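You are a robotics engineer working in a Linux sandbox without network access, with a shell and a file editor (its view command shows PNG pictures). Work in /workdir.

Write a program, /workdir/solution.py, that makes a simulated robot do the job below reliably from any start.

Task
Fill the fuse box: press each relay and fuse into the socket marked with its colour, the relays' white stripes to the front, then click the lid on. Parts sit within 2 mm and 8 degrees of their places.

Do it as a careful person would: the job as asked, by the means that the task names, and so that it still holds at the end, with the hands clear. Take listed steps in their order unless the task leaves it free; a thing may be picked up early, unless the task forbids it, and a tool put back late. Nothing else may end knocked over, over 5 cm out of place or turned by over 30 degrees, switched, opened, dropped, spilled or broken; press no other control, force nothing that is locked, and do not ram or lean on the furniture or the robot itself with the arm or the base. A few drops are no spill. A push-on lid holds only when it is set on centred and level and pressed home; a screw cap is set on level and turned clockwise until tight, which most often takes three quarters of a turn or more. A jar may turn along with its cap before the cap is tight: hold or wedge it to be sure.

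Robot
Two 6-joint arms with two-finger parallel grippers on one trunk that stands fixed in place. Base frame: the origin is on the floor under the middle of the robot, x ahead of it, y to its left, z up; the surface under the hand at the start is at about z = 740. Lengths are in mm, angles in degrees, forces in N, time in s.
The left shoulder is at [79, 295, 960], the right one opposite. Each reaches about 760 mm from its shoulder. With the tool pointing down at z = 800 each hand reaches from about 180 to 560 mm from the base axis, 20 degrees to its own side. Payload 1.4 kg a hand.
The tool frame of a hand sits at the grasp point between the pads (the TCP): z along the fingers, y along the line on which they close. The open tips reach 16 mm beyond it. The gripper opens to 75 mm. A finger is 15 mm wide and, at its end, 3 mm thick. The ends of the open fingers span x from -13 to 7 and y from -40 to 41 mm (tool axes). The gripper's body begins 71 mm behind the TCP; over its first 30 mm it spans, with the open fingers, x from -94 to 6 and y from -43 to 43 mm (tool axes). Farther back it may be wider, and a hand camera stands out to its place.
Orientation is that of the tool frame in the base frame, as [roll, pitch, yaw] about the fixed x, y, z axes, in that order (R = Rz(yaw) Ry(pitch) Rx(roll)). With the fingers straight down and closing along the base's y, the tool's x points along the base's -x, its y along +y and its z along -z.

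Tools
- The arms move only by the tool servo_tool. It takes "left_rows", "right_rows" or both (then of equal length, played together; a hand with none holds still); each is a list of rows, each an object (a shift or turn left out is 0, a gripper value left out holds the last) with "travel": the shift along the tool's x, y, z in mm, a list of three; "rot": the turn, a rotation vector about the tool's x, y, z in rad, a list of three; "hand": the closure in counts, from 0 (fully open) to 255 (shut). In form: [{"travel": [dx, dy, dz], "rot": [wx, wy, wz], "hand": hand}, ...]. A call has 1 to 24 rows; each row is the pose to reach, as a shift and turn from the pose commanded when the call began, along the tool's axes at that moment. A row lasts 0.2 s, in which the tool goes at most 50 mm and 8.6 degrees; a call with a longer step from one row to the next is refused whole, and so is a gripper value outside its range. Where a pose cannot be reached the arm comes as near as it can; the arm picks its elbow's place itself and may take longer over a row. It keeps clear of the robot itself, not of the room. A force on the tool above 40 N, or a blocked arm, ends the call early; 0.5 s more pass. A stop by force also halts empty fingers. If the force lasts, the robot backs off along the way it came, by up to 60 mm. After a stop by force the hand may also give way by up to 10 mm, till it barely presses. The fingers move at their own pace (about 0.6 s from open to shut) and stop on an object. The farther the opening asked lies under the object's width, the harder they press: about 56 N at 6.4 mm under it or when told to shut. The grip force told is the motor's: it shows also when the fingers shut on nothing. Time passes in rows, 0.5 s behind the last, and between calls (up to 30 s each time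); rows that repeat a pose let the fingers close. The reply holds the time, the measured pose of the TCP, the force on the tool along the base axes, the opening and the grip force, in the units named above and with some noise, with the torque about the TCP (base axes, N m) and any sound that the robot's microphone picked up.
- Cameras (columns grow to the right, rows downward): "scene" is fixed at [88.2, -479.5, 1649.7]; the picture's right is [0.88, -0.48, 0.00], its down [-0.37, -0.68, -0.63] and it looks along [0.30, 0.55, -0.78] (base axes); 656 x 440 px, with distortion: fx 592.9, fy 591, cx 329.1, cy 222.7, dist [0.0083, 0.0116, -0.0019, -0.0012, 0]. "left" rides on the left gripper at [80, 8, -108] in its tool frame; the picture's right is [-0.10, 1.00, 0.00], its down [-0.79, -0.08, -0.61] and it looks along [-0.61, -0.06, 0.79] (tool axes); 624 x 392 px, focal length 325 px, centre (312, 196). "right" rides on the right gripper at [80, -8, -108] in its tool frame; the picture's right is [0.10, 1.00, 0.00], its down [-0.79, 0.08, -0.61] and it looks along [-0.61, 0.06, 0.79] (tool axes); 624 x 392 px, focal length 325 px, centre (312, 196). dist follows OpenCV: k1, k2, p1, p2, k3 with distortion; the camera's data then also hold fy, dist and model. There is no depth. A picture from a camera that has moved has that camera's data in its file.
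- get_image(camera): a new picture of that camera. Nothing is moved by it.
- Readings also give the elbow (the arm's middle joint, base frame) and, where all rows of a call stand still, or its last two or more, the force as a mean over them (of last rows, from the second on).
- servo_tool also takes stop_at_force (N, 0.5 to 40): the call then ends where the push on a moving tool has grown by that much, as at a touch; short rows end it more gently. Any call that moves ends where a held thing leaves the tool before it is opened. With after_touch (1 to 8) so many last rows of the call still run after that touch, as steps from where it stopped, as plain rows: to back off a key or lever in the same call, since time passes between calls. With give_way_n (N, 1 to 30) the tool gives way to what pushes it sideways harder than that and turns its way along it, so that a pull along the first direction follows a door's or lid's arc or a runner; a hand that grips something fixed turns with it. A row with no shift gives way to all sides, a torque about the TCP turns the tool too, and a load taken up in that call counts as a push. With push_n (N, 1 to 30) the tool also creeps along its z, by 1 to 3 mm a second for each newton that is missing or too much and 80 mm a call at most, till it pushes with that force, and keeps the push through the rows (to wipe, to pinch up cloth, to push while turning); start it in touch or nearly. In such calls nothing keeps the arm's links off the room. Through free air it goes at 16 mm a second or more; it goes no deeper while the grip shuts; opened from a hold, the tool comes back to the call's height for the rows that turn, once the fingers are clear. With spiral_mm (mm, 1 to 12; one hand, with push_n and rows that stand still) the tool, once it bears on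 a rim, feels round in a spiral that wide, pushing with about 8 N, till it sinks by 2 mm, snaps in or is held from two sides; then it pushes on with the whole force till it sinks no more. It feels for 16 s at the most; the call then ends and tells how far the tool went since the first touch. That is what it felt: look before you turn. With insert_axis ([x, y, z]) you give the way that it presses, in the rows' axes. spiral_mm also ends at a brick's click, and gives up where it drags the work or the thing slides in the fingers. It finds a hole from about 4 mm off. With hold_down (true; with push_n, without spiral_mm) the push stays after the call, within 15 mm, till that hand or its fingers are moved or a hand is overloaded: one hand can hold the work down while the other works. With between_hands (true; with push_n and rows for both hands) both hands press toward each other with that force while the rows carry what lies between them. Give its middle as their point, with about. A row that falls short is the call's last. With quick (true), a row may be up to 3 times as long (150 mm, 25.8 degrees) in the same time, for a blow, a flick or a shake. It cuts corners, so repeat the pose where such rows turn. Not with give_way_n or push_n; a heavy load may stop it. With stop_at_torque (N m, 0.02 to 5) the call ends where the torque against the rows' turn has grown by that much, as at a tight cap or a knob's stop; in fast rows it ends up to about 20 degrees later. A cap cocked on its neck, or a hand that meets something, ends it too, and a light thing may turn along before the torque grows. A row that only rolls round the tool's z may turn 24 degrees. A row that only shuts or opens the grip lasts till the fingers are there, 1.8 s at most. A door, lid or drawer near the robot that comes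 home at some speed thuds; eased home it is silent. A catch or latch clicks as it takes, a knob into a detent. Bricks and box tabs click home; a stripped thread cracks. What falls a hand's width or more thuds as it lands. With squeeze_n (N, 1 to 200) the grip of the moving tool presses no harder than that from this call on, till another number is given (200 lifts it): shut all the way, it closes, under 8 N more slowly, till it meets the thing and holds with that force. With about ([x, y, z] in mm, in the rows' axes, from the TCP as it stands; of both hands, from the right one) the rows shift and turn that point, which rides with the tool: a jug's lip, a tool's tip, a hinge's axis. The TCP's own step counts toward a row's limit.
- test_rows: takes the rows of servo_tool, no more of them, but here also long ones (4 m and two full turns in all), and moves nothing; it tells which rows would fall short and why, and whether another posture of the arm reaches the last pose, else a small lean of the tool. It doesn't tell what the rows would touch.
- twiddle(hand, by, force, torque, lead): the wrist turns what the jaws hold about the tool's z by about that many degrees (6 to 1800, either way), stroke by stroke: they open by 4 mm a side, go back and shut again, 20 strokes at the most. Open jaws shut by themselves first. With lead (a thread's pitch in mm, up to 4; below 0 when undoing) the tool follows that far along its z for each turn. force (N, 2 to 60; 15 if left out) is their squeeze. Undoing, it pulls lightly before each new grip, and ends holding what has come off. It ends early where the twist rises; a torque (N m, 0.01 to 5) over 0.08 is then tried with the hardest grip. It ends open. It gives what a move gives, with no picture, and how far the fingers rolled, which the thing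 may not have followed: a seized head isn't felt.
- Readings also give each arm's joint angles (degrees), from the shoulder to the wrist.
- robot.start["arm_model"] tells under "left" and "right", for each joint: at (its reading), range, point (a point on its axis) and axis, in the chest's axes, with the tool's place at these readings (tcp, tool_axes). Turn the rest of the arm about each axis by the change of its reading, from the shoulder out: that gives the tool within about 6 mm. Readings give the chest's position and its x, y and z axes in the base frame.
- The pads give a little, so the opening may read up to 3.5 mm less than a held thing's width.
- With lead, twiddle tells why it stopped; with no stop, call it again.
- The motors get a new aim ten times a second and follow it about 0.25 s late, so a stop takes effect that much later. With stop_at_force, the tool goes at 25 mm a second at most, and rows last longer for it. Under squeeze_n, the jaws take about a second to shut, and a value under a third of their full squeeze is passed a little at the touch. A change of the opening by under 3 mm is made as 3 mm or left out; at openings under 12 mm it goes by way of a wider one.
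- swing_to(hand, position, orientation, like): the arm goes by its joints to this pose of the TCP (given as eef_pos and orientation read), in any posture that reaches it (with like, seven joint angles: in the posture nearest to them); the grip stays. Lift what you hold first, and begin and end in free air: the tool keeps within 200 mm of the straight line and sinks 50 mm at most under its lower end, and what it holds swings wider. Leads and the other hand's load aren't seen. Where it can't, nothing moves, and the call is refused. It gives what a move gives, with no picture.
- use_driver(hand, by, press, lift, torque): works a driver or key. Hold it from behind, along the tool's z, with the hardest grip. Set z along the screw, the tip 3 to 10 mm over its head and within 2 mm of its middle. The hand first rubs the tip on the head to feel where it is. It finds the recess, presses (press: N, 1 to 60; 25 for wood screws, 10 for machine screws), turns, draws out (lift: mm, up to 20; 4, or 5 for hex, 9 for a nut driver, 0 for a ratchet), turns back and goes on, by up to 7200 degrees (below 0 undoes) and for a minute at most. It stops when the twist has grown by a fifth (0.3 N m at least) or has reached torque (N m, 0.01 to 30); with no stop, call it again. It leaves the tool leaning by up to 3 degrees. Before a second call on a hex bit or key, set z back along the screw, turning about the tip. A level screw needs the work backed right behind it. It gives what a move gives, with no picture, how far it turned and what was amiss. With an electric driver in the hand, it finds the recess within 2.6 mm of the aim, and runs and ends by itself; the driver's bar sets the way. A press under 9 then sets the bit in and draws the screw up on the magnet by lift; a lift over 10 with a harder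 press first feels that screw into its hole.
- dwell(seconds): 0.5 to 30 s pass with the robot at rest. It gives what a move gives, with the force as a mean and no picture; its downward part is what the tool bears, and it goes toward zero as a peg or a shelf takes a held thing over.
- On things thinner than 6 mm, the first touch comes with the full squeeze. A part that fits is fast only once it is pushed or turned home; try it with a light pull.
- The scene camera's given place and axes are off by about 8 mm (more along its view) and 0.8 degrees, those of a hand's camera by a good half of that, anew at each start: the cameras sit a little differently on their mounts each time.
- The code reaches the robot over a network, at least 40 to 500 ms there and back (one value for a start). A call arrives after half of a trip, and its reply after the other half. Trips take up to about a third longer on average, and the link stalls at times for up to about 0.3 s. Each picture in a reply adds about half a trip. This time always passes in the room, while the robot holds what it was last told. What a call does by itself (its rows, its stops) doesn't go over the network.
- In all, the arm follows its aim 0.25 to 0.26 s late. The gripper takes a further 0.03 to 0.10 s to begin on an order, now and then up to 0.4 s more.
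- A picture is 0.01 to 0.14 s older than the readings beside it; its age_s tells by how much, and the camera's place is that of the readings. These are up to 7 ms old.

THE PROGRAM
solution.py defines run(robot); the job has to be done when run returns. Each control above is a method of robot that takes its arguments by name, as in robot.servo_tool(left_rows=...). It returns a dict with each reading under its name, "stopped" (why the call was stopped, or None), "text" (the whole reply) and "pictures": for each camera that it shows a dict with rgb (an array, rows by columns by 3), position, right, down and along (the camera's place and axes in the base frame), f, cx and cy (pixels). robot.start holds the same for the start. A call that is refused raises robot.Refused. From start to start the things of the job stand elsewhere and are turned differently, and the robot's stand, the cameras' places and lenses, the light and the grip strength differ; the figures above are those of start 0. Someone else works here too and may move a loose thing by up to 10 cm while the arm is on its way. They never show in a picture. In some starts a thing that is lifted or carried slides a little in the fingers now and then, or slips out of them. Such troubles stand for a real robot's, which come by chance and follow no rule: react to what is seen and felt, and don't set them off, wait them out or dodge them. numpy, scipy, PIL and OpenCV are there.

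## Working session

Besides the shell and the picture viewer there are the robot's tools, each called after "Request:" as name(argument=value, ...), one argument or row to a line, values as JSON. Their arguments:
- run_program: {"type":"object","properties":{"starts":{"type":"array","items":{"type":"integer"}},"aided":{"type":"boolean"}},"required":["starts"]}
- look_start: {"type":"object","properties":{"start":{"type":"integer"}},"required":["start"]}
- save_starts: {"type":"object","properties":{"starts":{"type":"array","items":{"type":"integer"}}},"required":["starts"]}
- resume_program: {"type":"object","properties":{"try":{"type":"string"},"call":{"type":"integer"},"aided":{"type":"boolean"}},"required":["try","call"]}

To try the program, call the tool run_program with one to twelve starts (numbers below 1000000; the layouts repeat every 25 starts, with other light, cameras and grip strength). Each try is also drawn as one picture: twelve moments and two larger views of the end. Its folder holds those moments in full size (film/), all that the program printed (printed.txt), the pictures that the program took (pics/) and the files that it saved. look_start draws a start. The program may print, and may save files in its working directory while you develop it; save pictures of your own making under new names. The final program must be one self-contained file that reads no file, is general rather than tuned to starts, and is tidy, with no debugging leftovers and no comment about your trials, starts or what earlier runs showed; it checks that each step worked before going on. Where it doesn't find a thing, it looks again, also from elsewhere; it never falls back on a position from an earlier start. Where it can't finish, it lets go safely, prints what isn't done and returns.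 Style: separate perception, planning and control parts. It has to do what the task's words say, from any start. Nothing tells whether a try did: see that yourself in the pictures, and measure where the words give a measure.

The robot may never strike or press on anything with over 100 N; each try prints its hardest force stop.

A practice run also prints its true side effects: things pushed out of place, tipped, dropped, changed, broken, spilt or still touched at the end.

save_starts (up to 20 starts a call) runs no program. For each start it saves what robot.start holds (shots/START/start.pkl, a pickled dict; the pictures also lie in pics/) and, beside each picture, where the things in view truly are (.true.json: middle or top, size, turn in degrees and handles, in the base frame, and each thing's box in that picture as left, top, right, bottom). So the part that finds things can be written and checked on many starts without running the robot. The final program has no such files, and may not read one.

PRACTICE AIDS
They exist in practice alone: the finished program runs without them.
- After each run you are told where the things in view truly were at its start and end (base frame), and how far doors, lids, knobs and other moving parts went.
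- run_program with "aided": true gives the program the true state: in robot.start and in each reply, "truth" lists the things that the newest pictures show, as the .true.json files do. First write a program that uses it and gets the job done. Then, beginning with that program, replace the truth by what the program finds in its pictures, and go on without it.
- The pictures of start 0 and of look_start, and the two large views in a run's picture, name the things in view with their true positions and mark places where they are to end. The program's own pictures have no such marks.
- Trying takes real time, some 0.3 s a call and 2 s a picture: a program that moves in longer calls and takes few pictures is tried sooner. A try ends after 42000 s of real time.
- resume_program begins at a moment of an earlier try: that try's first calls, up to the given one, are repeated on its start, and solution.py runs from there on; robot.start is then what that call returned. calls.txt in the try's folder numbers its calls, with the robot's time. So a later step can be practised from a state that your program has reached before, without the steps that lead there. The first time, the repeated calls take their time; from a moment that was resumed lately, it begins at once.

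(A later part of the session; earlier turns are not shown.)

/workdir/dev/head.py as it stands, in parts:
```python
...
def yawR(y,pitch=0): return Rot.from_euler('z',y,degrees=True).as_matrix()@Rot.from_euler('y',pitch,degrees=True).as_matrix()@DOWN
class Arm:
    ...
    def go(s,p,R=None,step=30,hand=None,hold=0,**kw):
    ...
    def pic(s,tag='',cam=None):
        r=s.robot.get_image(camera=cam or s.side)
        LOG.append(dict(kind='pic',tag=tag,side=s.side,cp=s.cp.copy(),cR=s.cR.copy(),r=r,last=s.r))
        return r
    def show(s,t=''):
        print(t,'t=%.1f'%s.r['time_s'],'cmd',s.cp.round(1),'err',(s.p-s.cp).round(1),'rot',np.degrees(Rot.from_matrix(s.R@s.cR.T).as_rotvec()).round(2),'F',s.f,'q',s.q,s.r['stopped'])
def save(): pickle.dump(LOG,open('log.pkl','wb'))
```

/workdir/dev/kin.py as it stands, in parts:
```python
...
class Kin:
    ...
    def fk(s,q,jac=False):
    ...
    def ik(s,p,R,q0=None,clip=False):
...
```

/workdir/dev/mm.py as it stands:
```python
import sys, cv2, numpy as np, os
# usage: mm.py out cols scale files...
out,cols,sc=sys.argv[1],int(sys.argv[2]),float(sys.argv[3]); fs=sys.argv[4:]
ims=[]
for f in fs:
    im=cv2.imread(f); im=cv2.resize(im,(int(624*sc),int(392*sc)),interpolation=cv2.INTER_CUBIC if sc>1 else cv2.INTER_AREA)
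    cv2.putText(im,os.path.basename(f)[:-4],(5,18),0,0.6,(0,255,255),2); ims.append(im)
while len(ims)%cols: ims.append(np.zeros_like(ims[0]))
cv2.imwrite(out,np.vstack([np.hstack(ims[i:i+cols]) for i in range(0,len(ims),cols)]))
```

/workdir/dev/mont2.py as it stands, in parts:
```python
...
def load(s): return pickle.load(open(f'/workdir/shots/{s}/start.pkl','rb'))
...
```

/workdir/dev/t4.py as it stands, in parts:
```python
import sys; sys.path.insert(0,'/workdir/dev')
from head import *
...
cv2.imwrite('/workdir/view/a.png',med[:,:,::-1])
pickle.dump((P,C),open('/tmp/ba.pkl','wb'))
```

View /workdir/view/a.png

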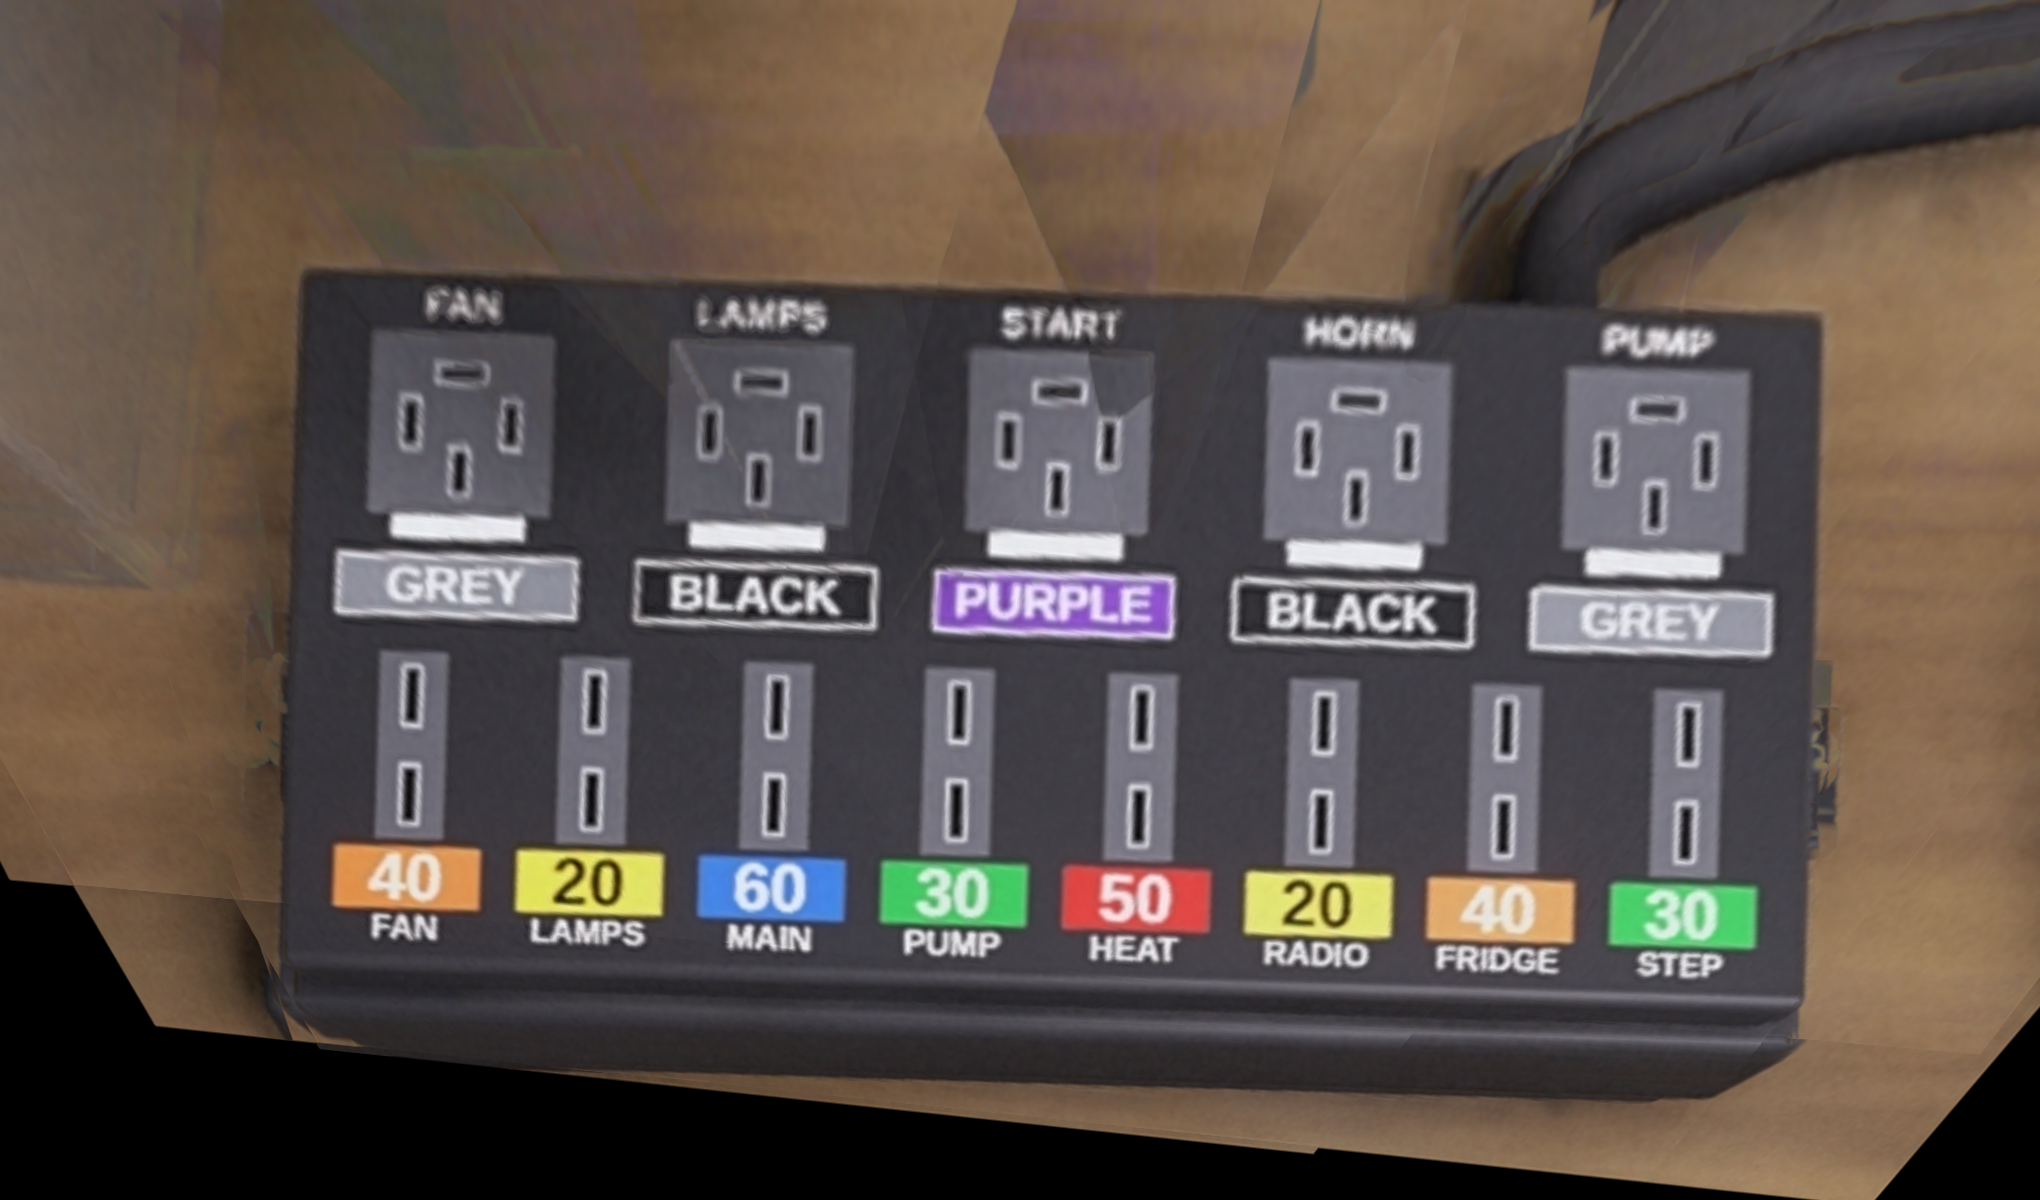

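```bash
cd /workdir; cat > dev/t5.py <<'E'
import sys; sys.path.insert(0,'/workdir/dev')
from head import *
from scipy import ndimage as ni
np.set_printoptions(suppress=True,precision=2,linewidth=200)
P,C=pickle.load(open('/tmp/ba.pkl','rb'))
Km=np.array([[325.2,0,311.5],[0,325.2,195.5],[0,0,1]])
S=10
def mk(x0,y0,a,sc):
    ca,sa=np.cos(a)*sc,np.sin(a)*sc
    B=np.array([[ca,-sa,x0],[sa,ca,y0],[0,0,1]])@np.array([[0,-1/S,70],[-1/S,0,140],[0,0,1]])
    acc=[]
    for i in (1,6,7,8,9,10,10,1,0):
        R,c=C[i]; t=-R@c; H=Km@np.c_[R[:,0],R[:,1],R[:,2]*772+t]@B
        acc.append(cv2.warpPerspective(P[i]['rgb'],H,(280*S,140*S),flags=cv2.WARP_INVERSE_MAP|cv2.INTER_CUBIC))
    return np.median(acc,0)
x0,y0,a,sc=620-630/6,290-1053/6,np.radians(-1.75),1.0133
def edge(prof,c,tocoord,w=12):
    g=np.abs(np.gradient(ni.gaussian_filter1d(prof,2,axis=0),axis=0)).sum(1); c=int(round(c)); i=c-w+g[c-w:c+w+1].argmax()
    return tocoord(i+.5*(g[i-1]-g[i+1])/(g[i-1]-2*g[i]+g[i+1]))
U=lambda y:(140-y)*S; V=lambda x:(70-x)*S
def rectm(im,x,y,hx,hy):
    a=im[int(V(x+hx*.7)):int(V(x-hx*.7))].mean(0); b=im[:,int(U(y+hy*.7)):int(U(y-hy*.7))].mean(1)
    y1,y2=[edge(a,U(y+s*hy),lambda u:140-u/S) for s in (1,-1)]; x1,x2=[edge(b,V(x+s*hx),lambda v:70-v/S) for s in (1,-1)]
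    return np.array([(x1+x2)/2,(y1+y2)/2,x1-x2,y1-y2])
for it in range(3):
    im=mk(x0,y0,a,sc)
    lab=np.array([rectm(im,-44,105-30*i,5.2,12) for i in range(8)])
    k=np.polyfit(105-30*np.arange(8),lab[:,1],1); k2=np.polyfit(lab[:,1],lab[:,0],1)
    sc*=k[0]; y0+=k[1]; a-=k2[0]
print(x0,y0,np.degrees(a),sc); print('labels',lab)
print('fuse sock',np.array([rectm(im,-22.5,105-30*i,15.4,5.7) for i in range(8)]))
print('relay sock',np.array([rectm(im,30,98.4-49.2*i,15,15) for i in range(5)]))
print('bars',np.array([rectm(im,13,98.4-49.2*i,2.2,11) for i in range(5)]))
print('names',np.array([rectm(im,3.5,98.4-49.2*i,5.7,20) for i in range(5)]))
print('top',rectm(im,0,0,57,125))
o=im.astype(np.uint8)[:,:,::-1].copy()
for x in range(-70,71,10): cv2.line(o,(0,V(x)),(2800,V(x)),(0,255,255) if x==0 else (0,120,0),1); cv2.putText(o,str(x),(5,V(x)),0,1,(0,255,255),2)
for y in range(-140,141,10): cv2.line(o,(U(y),0),(U(y),1400),(0,255,255) if y==0 else (0,120,0),1)
cv2.imwrite('/workdir/view/a.png',o[:,:1560]); np.save('/tmp/boxtex.npy',im)
E
python3 dev/t5.py
cat > dev/e3.py <<'E'
def run(robot):
    np.set_printoptions(suppress=True,precision=2,linewidth=200)
    L=Arm(robot,'left'); R=Arm(robot,'right')
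    for p,y,pi in [([420,420,900],24,-10),([430,425,850],24,-10),([440,430,830],24,-20),([440,430,830],24,0),([540,420,900],0,-25),([590,425,860],0,-30),([600,400,850],20,-30)]:
        L.go(p,yawR(y,pi),hold=2,step=20); L.show(); L.pic('relay')
    L.go([400,300,900],yawR(0,-15))
    for h in (0,60,120,160,190,220,255):
        L.go(L.cp,hand=h,hold=4); print(h,L.r['left_finger_gap']); L.pic('fing')
    for p,y,pi in [([470,-180,900],0,-15),([500,-180,840],0,-20),([490,-160,815],0,-20),([490,-160,820],25,-20)]:
        R.go(p,yawR(y,pi),hold=2,step=20); R.show(); R.pic('fuse')
    R.go([350,-300,900],yawR(0,-15))
    for h in (0,120,190,255):
        R.go(R.cp,hand=h,hold=4); print(h,R.r['right_finger_gap']); R.pic('fing')
    save()
E
cat dev/head.py dev/kin.py dev/e3.py > solution.py
```

```text
515.0 114.48210221549323 -1.8448665090968008 1.0131795620708053
labels [[ -44.02  105.04   10.2    24.08]
 [ -43.95   74.97   10.24   24.11]
 [ -44.46   44.99   11.33   24.22]
 [ -44.38   14.98   11.27   24.13]
 [ -44.85  -15.02   10.13   24.42]
 [ -43.69  -45.03   10.27   24.13]
 [ -44.18  -74.96   11.27   24.08]
 [ -44.12 -104.99   11.23   24.1 ]]
fuse sock [[ -22.91  104.92   32.03   11.24]
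 [ -22.82   75.06   31.98   11.4 ]
 [ -22.82   44.95   32.04   11.32]
 [ -22.74   15.1    32.07   11.34]
 [ -22.07  -15.03   30.8    11.38]
 [ -22.56  -44.84   32.     11.31]
 [ -22.53  -74.93   32.05   11.39]
 [ -22.48 -104.78   32.07   11.21]]
relay sock [[ 30.89  98.45  30.33  30.24]
 [ 31.06  49.57  30.47  30.  ]
 [ 30.9    0.07  29.87  30.04]
 [ 31.08 -49.06  30.08  30.08]
 [ 31.2  -98.11  30.04  30.13]]
bars [[ 13.7   98.5    4.05  22.1 ]
 [ 13.81  49.22   4.04  22.23]
 [ 12.83   0.12   6.19  22.1 ]
 [ 13.99 -49.04   4.14  22.03]
 [ 14.09 -98.18   4.13  22.18]]
names [[  4.17  98.39  10.64  40.03]
 [  4.26  48.66  10.67  39.  ]
 [  4.37   0.13  10.69  39.83]
 [  4.45 -49.65  10.73  38.95]
 [  4.6  -98.2   10.48  39.98]]
top [ -0.4    0.43 112.43 250.96]
```

View /workdir/view/a.png

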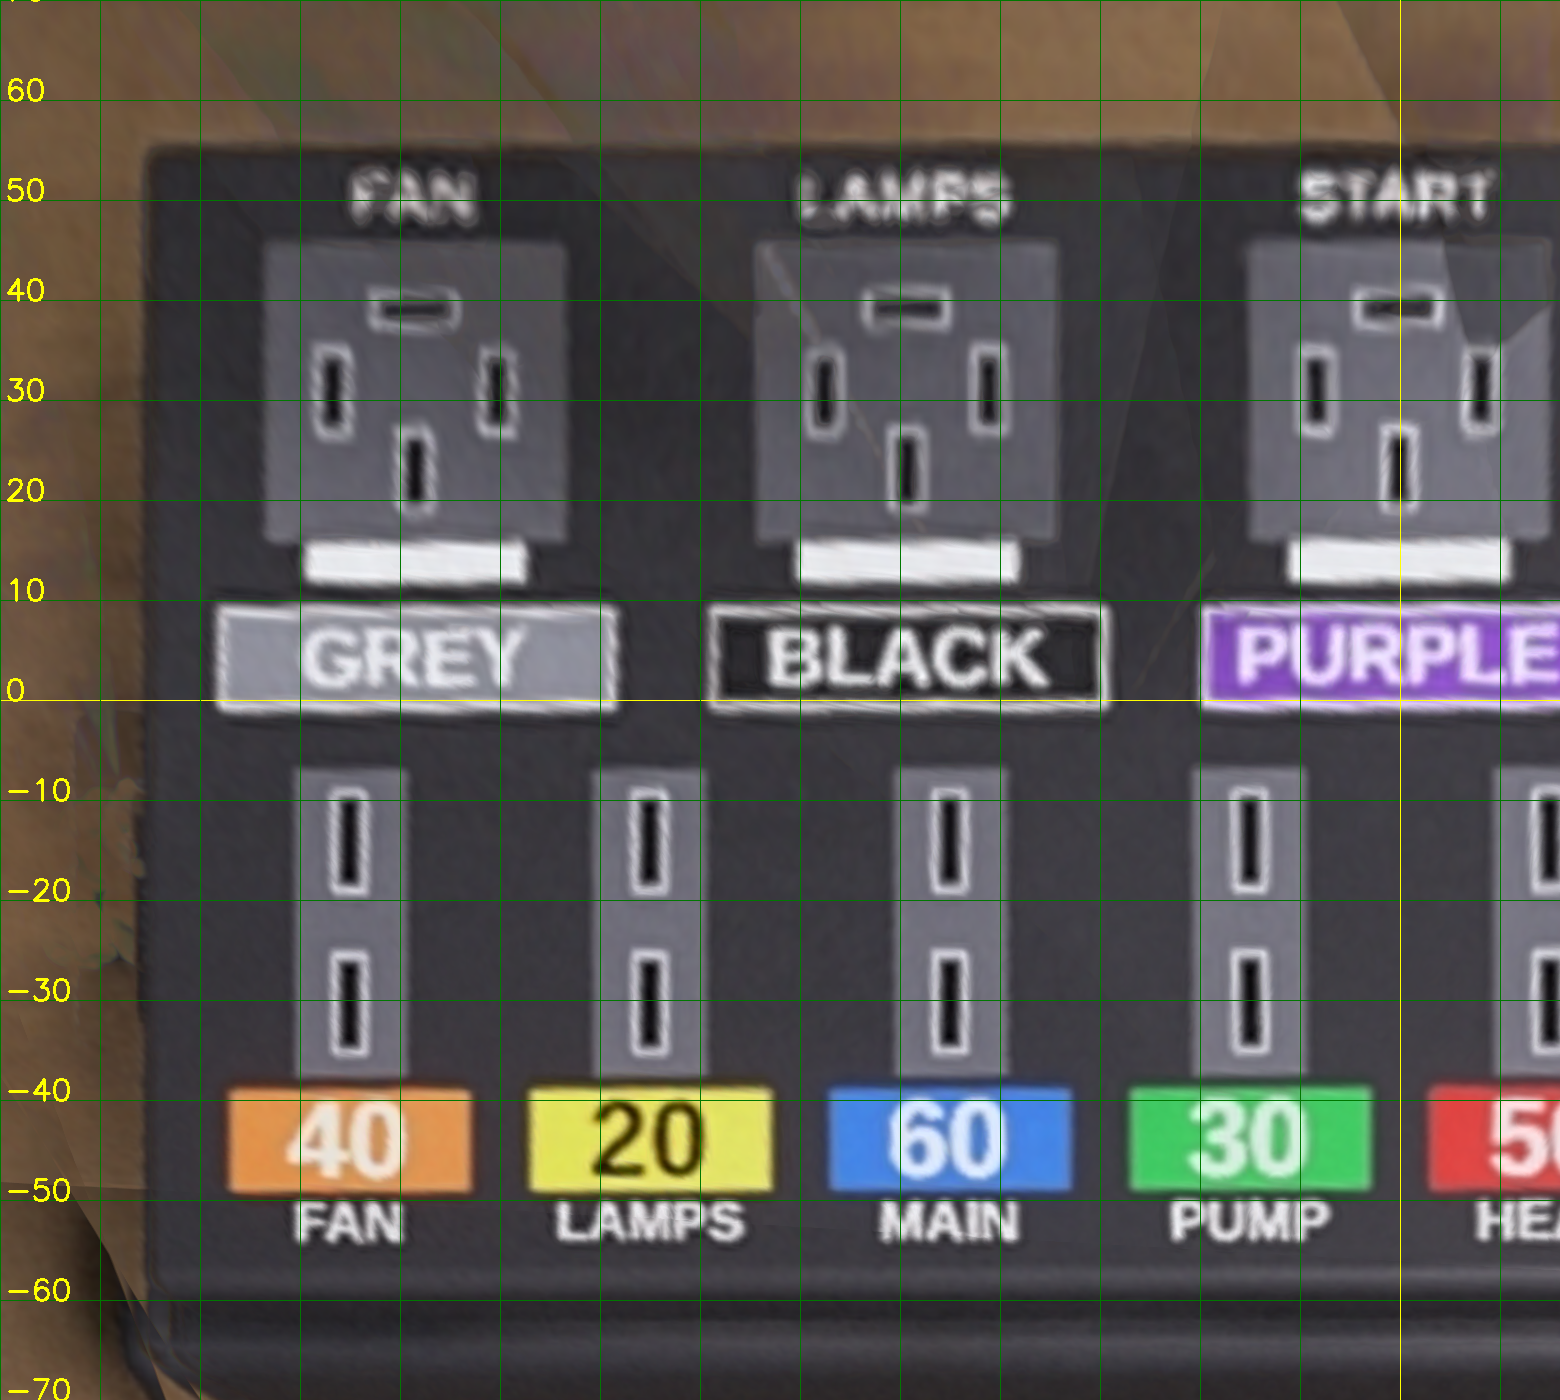

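Request:
run_program(
  starts=[0],
  aided=true,
)

```text
start 0: the program ran to its end; ended at 67 s after 46 calls; force stops 0; side effects: none; picture: runs/006_start0/film.png
truly, at the start (base frame, mm): grey relay middle [420.0, 422.0, 767.0], turned -66.0 degrees; black relay middle [444.0, 369.0, 767.0], turned -66.0 degrees; purple relay middle [461.0, 472.0, 767.0], turned -66.0 degrees; black relay middle [485.0, 419.0, 767.0], turned -66.0 degrees; grey relay middle [397.0, 475.0, 767.0], turned -66.0 degrees; orange fuse middle [537.0, -113.0, 765.0], turned -89.0 degrees; yellow fuse middle [479.0, -114.0, 765.0], turned -89.0 degrees; blue fuse middle [538.0, -251.0, 765.0], turned -89.0 degrees; green fuse middle [480.0, -206.0, 765.0], turned -89.0 degrees; red fuse middle [538.0, -205.0, 765.0], turned -89.0 degrees; yellow fuse middle [479.0, -160.0, 765.0], turned -89.0 degrees; orange fuse middle [537.0, -159.0, 765.0], turned -89.0 degrees; green fuse middle [480.0, -252.0, 765.0], turned -89.0 degrees; fuse box lid middle [620.0, 428.0, 773.0], turned -93.0 degrees; relay holder middle [447.0, 434.0, 750.0], turned -66.0 degrees; scrap tray middle [405.0, -670.0, 754.0], turned -90.0 degrees
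truly, at the end (base frame, mm): grey relay middle [420.0, 422.0, 767.0], turned -66.0 degrees; black relay middle [444.0, 369.0, 767.0], turned -66.0 degrees; purple relay middle [461.0, 472.0, 767.0], turned -66.0 degrees; black relay middle [485.0, 419.0, 767.0], turned -66.0 degrees; grey relay middle [397.0, 475.0, 767.0], turned -66.0 degrees; orange fuse middle [537.0, -113.0, 765.0], turned -89.0 degrees; yellow fuse middle [479.0, -114.0, 765.0], turned -89.0 degrees; blue fuse middle [538.0, -251.0, 765.0], turned -89.0 degrees; green fuse middle [480.0, -206.0, 765.0], turned -89.0 degrees; red fuse middle [538.0, -205.0, 765.0], turned -89.0 degrees; yellow fuse middle [479.0, -160.0, 765.0], turned -89.0 degrees; orange fuse middle [537.0, -159.0, 765.0], turned -89.0 degrees; green fuse middle [480.0, -252.0, 765.0], turned -89.0 degrees; fuse box lid middle [620.0, 428.0, 773.0], turned -93.0 degrees; relay holder middle [447.0, 434.0, 750.0], turned -66.0 degrees; fuse holder middle [508.0, -182.0, 750.0], turned -89.0 degrees
 t=3.5 cmd [420. 420. 900.] err [-1.4  0.4  1.4] rot [ 0.18  0.08 -0.07] F [-2.7 -1.3  0.3] q [-18.7  25.4   0.   90.4  54.2  91.1   5.2] None
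 t=6.0 cmd [430. 425. 850.] err [-0.9  1.   2.1] rot [ 0.26 -0.1   0.14] F [-0.4 -0.7  1.6] q [-18.9  30.8   0.   93.9  45.1  91.1   5.1] None
 t=8.3 cmd [440. 430. 830.] err [-1.8 -1.5 -1.2] rot [-0.29  0.2  -0.07] F [ 1.8  1.4 -1. ] q [-18.6  27.2   0.  106.2  26.9  91.6   5.1] None
 t=10.7 cmd [440. 430. 830.] err [0.  0.  1.4] rot [ 0.35 -0.28  0.  ] F [-5.2 -1.4  0.2] q [-19.3  44.2   0.   77.4  58.   90.2   4.7] None
 t=14.0 cmd [540. 420. 900.] err [-2.5 -0.4 -3. ] rot [0.09 0.8  0.74] F [ 0.5 -0.4 -1.1] q [-14.8  38.7   0.   72.2  45.6  84.3 -13. ] None
 t=16.7 cmd [590. 425. 860.] err [-1.2  0.9  0.9] rot [ 0.35  0.1  -0.1 ] F [-9.3 -2.6 -0.6] q [-14.5  47.9   0.   66.2  36.8  83.2 -12.8] None
 t=19.1 cmd [600. 400. 850.] err [-0.2 -1.   0.4] rot [ 0.12 -0.06 -0.45] F [2.9 0.2 1.2] q [-9.6 49.4  0.  66.1 34.8 95.1  8.6] None
0 75.0
60 57.0
120 40.0
160 27.9
190 18.9
220 9.9
255 0.0
 t=45.4 cmd [ 470. -180.  900.] err [0.1 1.4 0.1] rot [0.1  0.2  0.53] F [-4.6 -1.3 -0.1] q [16.4 32.1  0.  80.7 52.9 93.9 15.4] None
 t=48.0 cmd [ 500. -180.  840.] err [-0.9  1.6  0.2] rot [ 0.28  0.2  -0.2 ] F [0.8 0.1 1. ] q [15.9 37.4  0.  86.8 36.6 95.1 15.2] None
 t=50.4 cmd [ 490. -160.  815.] err [ 0.4 -0.1  0. ] rot [0.09 0.3  0.33] F [2.  0.7 0.7] q [18.6 39.2  0.  89.9 32.1 96.  17.3] None
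 t=53.0 cmd [ 490. -160.  820.] err [-0.5  0.2 -1.5] rot [-0.25  0.1  -0.17] F [-1.8 -0.6  0.1] q [17.9 38.4  0.  90.5 31.4 87.8 -6.6] None
0 75.0
120 40.0
190 18.9
255 0.0
```

```bash
cd /workdir/runs/006_start0/pics; ls *.png | tr '\n' ' '; F=($(ls *.png | tail -n +4)); python3 /workdir/dev/mm.py /workdir/view/a.png 2 1.6 ${F[1]} ${F[2]} ${F[5]} ${F[6]} ${F[15]} ${F[17]}
```

```text
000_left.png 000_right.png 000_scene.png 002_left.png 005_left.png 007_left.png 009_left.png 012_left.png 015_left.png 017_left.png 021_left.png 023_left.png 026_left.png 028_left.png 031_left.png 033_left.png 036_left.png 039_right.png 041_right.png 044_right.png 046_right.png 050_right.png 052_right.png 055_right.png 057_right.png 
```

View /workdir/view/a.png

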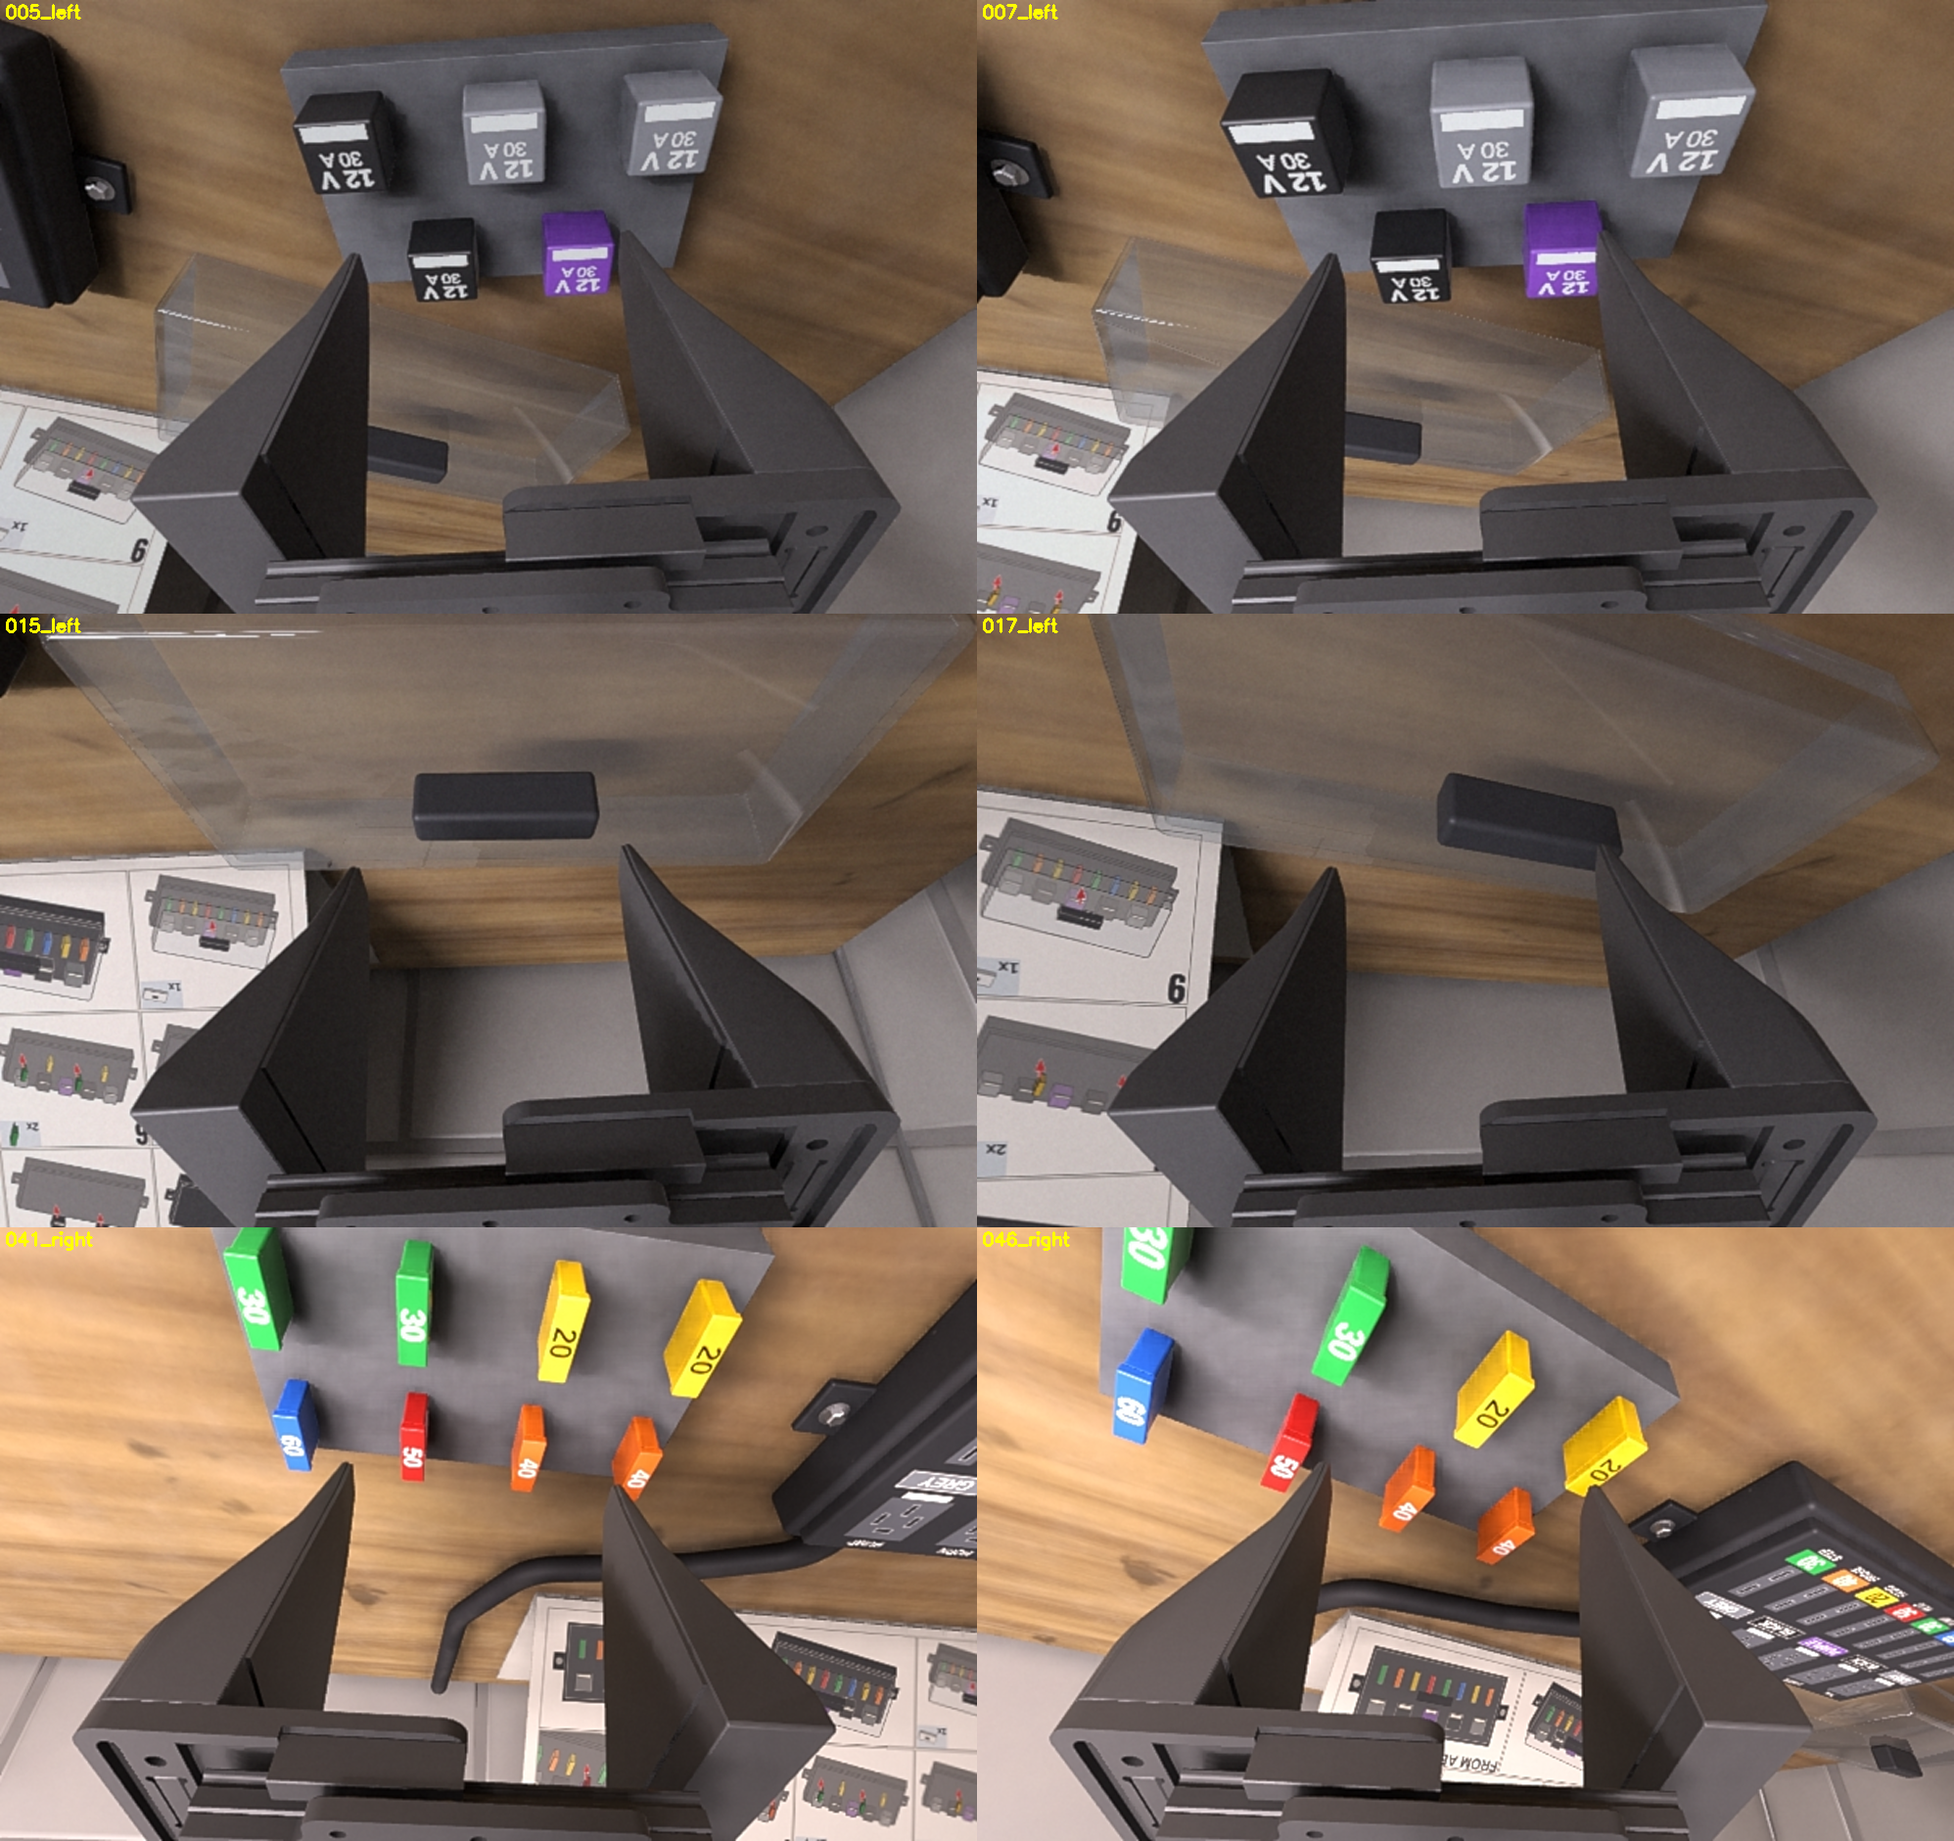

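```bash
cd /workdir; cat > dev/t6.py <<'E'
import sys; sys.path.insert(0,'/workdir/dev')
from head import *
import json
np.set_printoptions(suppress=True,precision=2,linewidth=200)
tex=np.load('/tmp/boxtex.npy').astype(np.float32)
def proj(p,X):
    R=np.array([p['right'],p['down'],p['along']]); Y=(X-p['position'])@R.T; x=Y[...,0]/Y[...,2]; y=Y[...,1]/Y[...,2]
    k1,k2,p1,p2,k3=p.get('dist',np.zeros(5)); r=x*x+y*y; s=1+k1*r+k2*r*r
    return np.stack([(x*s+2*p1*x*y+p2*(r+2*x*x))*p['f']+p['cx']-.5,(y*s+p1*(r+2*y*y)+2*p2*x*y)*p.get('fy',p['f'])+p['cy']-.5],-1)
T=cv2.resize(tex[130:1270,150:2650],(125,57),interpolation=cv2.INTER_AREA)
out={}
for s in range(25):
    st=pickle.load(open(f'/workdir/shots/{s}/start.pkl','rb')); 
    res=[]
    for cam in ['scene','left']:
        p=st['pictures'][cam]; best=(0,)
        for a in range(-30,31,2):
            R=Rot.from_euler('z',a,degrees=True).as_matrix()
            u,v=np.meshgrid(np.arange(300),np.arange(200)); X=np.stack([200-2.*v,300-2.*u,0*u],-1)@R.T+[520,50,772]
            m=proj(p,X).astype(np.float32); im=cv2.remap(p['rgb'],m[...,0],m[...,1],1).astype(np.float32)
            c=cv2.matchTemplate(im,T,cv2.TM_CCOEFF_NORMED); v,u=np.unravel_index(c.argmax(),c.shape)
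            if c.max()>best[0]: best=(c.max(),a,X[v+28,u+62,:2])
        res.append(best)
    print(s,res[0],res[1]); out[s]=res
pickle.dump(out,open('/tmp/boxes.pkl','wb'))
E
python3 dev/t6.py
```

```text
0 (np.float32(0.7478252), 0, array([518., 142.])) (np.float32(0.3137611), -2, array([538.01, 107.41]))
1 (np.float32(0.74015975), 0, array([542.,   6.])) (np.float32(0.5390818), 0, array([518.,   6.]))
2 (np.float32(0.82937074), 0, array([506.,  76.])) (np.float32(0.31654507), 4, array([536.56,  71.21]))
3 (np.float32(0.73873883), 0, array([546.,  60.])) (np.float32(0.6030017), 2, array([520.53,  92.04]))
4 (np.float32(0.87877625), 0, array([512.,  84.])) (np.float32(0.44260234), -2, array([496.53, 122.86]))
5 (np.float32(0.66580427), 0, array([534.,  46.])) (np.float32(0.3844872), 0, array([528.,  80.]))
6 (np.float32(0.7414654), 0, array([540.,  34.])) (np.float32(0.4593245), 2, array([519.61,   3.96]))
7 (np.float32(0.8892042), 0, array([502.,  24.])) (np.float32(0.57087404), 2, array([518.63,  31.94]))
8 (np.float32(0.8021265), 0, array([532., -38.])) (np.float32(0.2584124), 8, array([558.47,  49.35]))
9 (np.float32(0.8133731), 0, array([524.,   4.])) (np.float32(0.3961011), 4, array([529.18,  90.74]))
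10 (np.float32(0.7445102), 0, array([528.,  28.])) (np.float32(0.32386506), -4, array([542.31,  -3.69]))
11 (np.float32(0.85917366), 0, array([532.,  26.])) (np.float32(0.40100408), 2, array([536.66,  88.61]))
12 (np.float32(0.8648625), 0, array([522.,  12.])) (np.float32(0.48579714), -2, array([524.95,  19.81]))
13 (np.float32(0.8680676), 0, array([514.,  30.])) (np.float32(0.38767606), 0, array([540.,  14.]))
14 (np.float32(0.5973633), 0, array([552., -34.])) (np.float32(0.24589077), 2, array([540.22, -13.33]))
15 (np.float32(0.83003443), 0, array([530.,  26.])) (np.float32(0.3512567), -2, array([528.39,   3.68]))
16 (np.float32(0.86190605), 0, array([524.,  18.])) (np.float32(0.38714606), 4, array([533.91, 109.11]))
17 (np.float32(0.8907492), 0, array([516.,  32.])) (np.float32(0.42070928), 6, array([523.46, 112.71]))
18 (np.float32(0.884831), 0, array([524.,  28.])) (np.float32(0.34960195), -4, array([523.61,  15.66]))
19 (np.float32(0.79191524), 0, array([512.,  98.])) (np.float32(0.54034954), -2, array([497.41,  90.81]))
20 (np.float32(0.5288509), 0, array([532., -16.])) (np.float32(0.5256748), -2, array([529.02,  21.67]))
21 (np.float32(0.7756896), 0, array([522., -40.])) (np.float32(0.3821197), -2, array([522.79, 129.95]))
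22 (np.float32(0.5758649), 0, array([518.,  14.])) (np.float32(0.33625066), 2, array([535.85,  54.56]))
23 (np.float32(0.7941405), 0, array([532., -52.])) (np.float32(0.286335), -8, array([422.42, 174.8 ]))
24 (np.float32(0.8636431), 0, array([522.,  16.])) (np.float32(0.51279277), 4, array([509.01,  35.2 ]))
```

```bash
cd /workdir; cat > dev/t7.py <<'E'
import sys; sys.path.insert(0,'/workdir/dev')
from head import *; from kin import *
np.set_printoptions(suppress=True,precision=2,linewidth=200)
st=pickle.load(open('/workdir/shots/0/start.pkl','rb')); K=Kin(st,'right')
p,R,Jm=K.fk(np.array([0,0,90,0,90,0.]),True)
Rr=np.eye(3);t=np.zeros(3)
q=np.array([0,0,90,0,90,0.])
for i in range(6):
    print(Rr@K.ax[i],Rr@K.pt[i]+t)
    Ri=Rot.from_rotvec(K.ax[i]*np.radians(q[i]-K.at[i])).as_matrix(); t=Rr@(K.pt[i]-Ri@K.pt[i])+t; Rr=Rr@Ri
print(p,R)
def ymax(x,z,R,emin):
    q=np.array([20,50,60,40,90,20.]); last=None
    for y in range(-100,400,5):
        q,e=K.ik(np.array([x,y,z]),R,q)
        if e>.1 or q[2]<emin or (q<K.lim[:,0]+2).any() or (q>K.lim[:,1]-2).any():
            if last: break
            q=np.array([20,50,60,40,90,20.]); continue
        last=(y,q.round(0))
    return last
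for x in (503,556):
  for emin in (20,):
    print('x',x,'emin',emin)
    for pit in (0,-20,-30,-40,-50,-60,-70):
        print(' closing y, pitch',pit,ymax(x,790,yawR(0,pit),emin))
    for pit in (0,-20,-30,-40,-50,-60,-70):
        print(' closing x, lean',pit,ymax(x,790,yawR(90,pit),emin))
    for pit in (0,20,30,40,50,60,70):
        print(' closing x, camera beyond, lean',pit,ymax(x,790,yawR(-90,pit),emin))
E
python3 dev/t7.py
```

```text
[0. 0. 1.] [  59.9 -300.   919.1]
[-0.  1.  0.] [  79.94 -299.97  960.  ]
[-0.  1. -0.] [  79.94 -299.96 1223.96]
[-0.  1. -0.] [ 324.95 -299.95 1283.99]
[-0. -0. -1.] [ 398.96 -299.97 1323.39]
[ 1.  0. -0.] [ 434.25 -299.96 1283.95]
[ 565.3  -299.94 1239.86] [[-0. -0.  1.]
 [ 0.  1.  0.]
 [-1.  0. -0.]]
x 503 emin 20
 closing y, pitch 0 (-90, array([23., 79., 21., 81., 90., 23.]))
 closing y, pitch -20 (45, array([ 39.,  77.,  23.,  64., 102.,  37.]))
 closing y, pitch -30 (90, array([ 44.,  77.,  26.,  55., 110.,  40.]))
 closing y, pitch -40 (130, array([ 49.,  79.,  24.,  48., 119.,  42.]))
 closing y, pitch -50 (160, array([ 53.,  80.,  28.,  37., 128.,  41.]))
 closing y, pitch -60 (190, array([ 57.,  85.,  22.,  29., 136.,  37.]))
 closing y, pitch -70 (210, array([ 59.,  87.,  26.,  12., 144.,  30.]))
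 closing x, lean 0 (-55, array([ 33.,  77.,  25.,  79.,  90., -57.]))
 closing x, lean -20 (30, array([ 35.,  76.,  26.,  67.,  74., -53.]))
 closing x, lean -30 (80, array([ 37.,  79.,  20.,  61.,  66., -49.]))
 closing x, lean -40 (125, array([ 38.,  79.,  24.,  49.,  60., -44.]))
 closing x, lean -50 (170, array([ 40.,  81.,  25.,  36.,  54., -38.]))
 closing x, lean -60 (210, array([ 41.,  84.,  26.,  21.,  49., -30.]))
 closing x, lean -70 (240, array([ 42.,  87.,  28.,   4.,  46., -21.]))
 closing x, camera beyond, lean 0 (-40, array([ 26.,  60.,  58.,  62.,  90., 116.]))
 closing x, camera beyond, lean 20 (0, array([ 24.,  58.,  69.,  45.,  72., 116.]))
 closing x, camera beyond, lean 30 (5, array([ 23.,  57.,  75.,  36.,  62., 116.]))
 closing x, camera beyond, lean 40 (5, array([ 20.,  58.,  80.,  26.,  53., 116.]))
 closing x, camera beyond, lean 50 (-10, array([ 17.,  59.,  85.,  17.,  43., 115.]))
 closing x, camera beyond, lean 60 (-30, array([ 13.,  62.,  88.,   9.,  33., 115.]))
 closing x, camera beyond, lean 70 (-55, array([  9.,  66.,  89.,   1.,  22., 116.]))
x 556 emin 20
 closing y, pitch 0 None
 closing y, pitch -20 (-30, array([ 29.,  77.,  25.,  61., 100.,  28.]))
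 closing y, pitch -30 (35, array([ 37.,  79.,  23.,  54., 107.,  33.]))
 closing y, pitch -40 (85, array([ 42.,  81.,  21.,  46., 116.,  35.]))
 closing y, pitch -50 (120, array([ 47.,  80.,  29.,  32., 124.,  34.]))
 closing y, pitch -60 (155, array([ 51.,  85.,  24.,  23., 132.,  31.]))
 closing y, pitch -70 (180, array([ 54.,  90.,  22.,  10., 139.,  25.]))
 closing x, lean 0 None
 closing x, lean -20 (-70, array([ 23.,  78.,  20.,  73.,  72., -65.]))
 closing x, lean -30 (-25, array([ 25.,  77.,  25.,  65.,  63., -62.]))
 closing x, lean -40 (30, array([ 27.,  80.,  22.,  57.,  55., -56.]))
 closing x, lean -50 (80, array([ 30.,  81.,  25.,  44.,  48., -49.]))
 closing x, lean -60 (130, array([ 32.,  84.,  24.,  29.,  43., -39.]))
 closing x, lean -70 (170, array([ 34.,  89.,  24.,  11.,  38., -27.]))
 closing x, camera beyond, lean 0 (-70, array([ 21.,  78.,  23.,  79.,  90., 111.]))
 closing x, camera beyond, lean 20 (20, array([ 24.,  80.,  23.,  68.,  72., 115.]))
 closing x, camera beyond, lean 30 (30, array([ 23.,  74.,  40.,  53.,  63., 116.]))
 closing x, camera beyond, lean 40 (25, array([ 20.,  72.,  52.,  41.,  53., 116.]))
 closing x, camera beyond, lean 50 (10, array([ 17.,  71.,  60.,  30.,  43., 116.]))
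 closing x, camera beyond, lean 60 (-15, array([ 13.,  72.,  65.,  21.,  33., 116.]))
 closing x, camera beyond, lean 70 None
```

```bash
cd /workdir
cat > dev/t8.py <<'E'
import sys; sys.path.insert(0,'/workdir/dev')
from head import *
L=pickle.load(open('/workdir/runs/006_start0/log.pkl','rb'))
P=[(e['last']['left_finger_gap'],e['r']['pictures']['left']) for e in L if e['kind']=='pic' and e['tag']=='fing' and e['side']=='left']
o=[]
for i in (0,3,6):
    im=P[i][1]['rgb'][130:,60:600]; im=(255*(im/255.)**.6).astype(np.uint8)
    im=cv2.resize(im,None,fx=3,fy=3,interpolation=cv2.INTER_CUBIC)[:,:,::-1].copy()
    for u in range(100,600,50): cv2.line(im,((u-60)*3+1,0),((u-60)*3+1,15),(0,0,255),1); cv2.putText(im,str(u),((u-60)*3,30),0,.5,(0,0,255))
    o.append(im)
cv2.imwrite('/workdir/view/a.png',np.vstack(o[:2]))
E
python3 dev/t8.py
```

```text
(no output)
```

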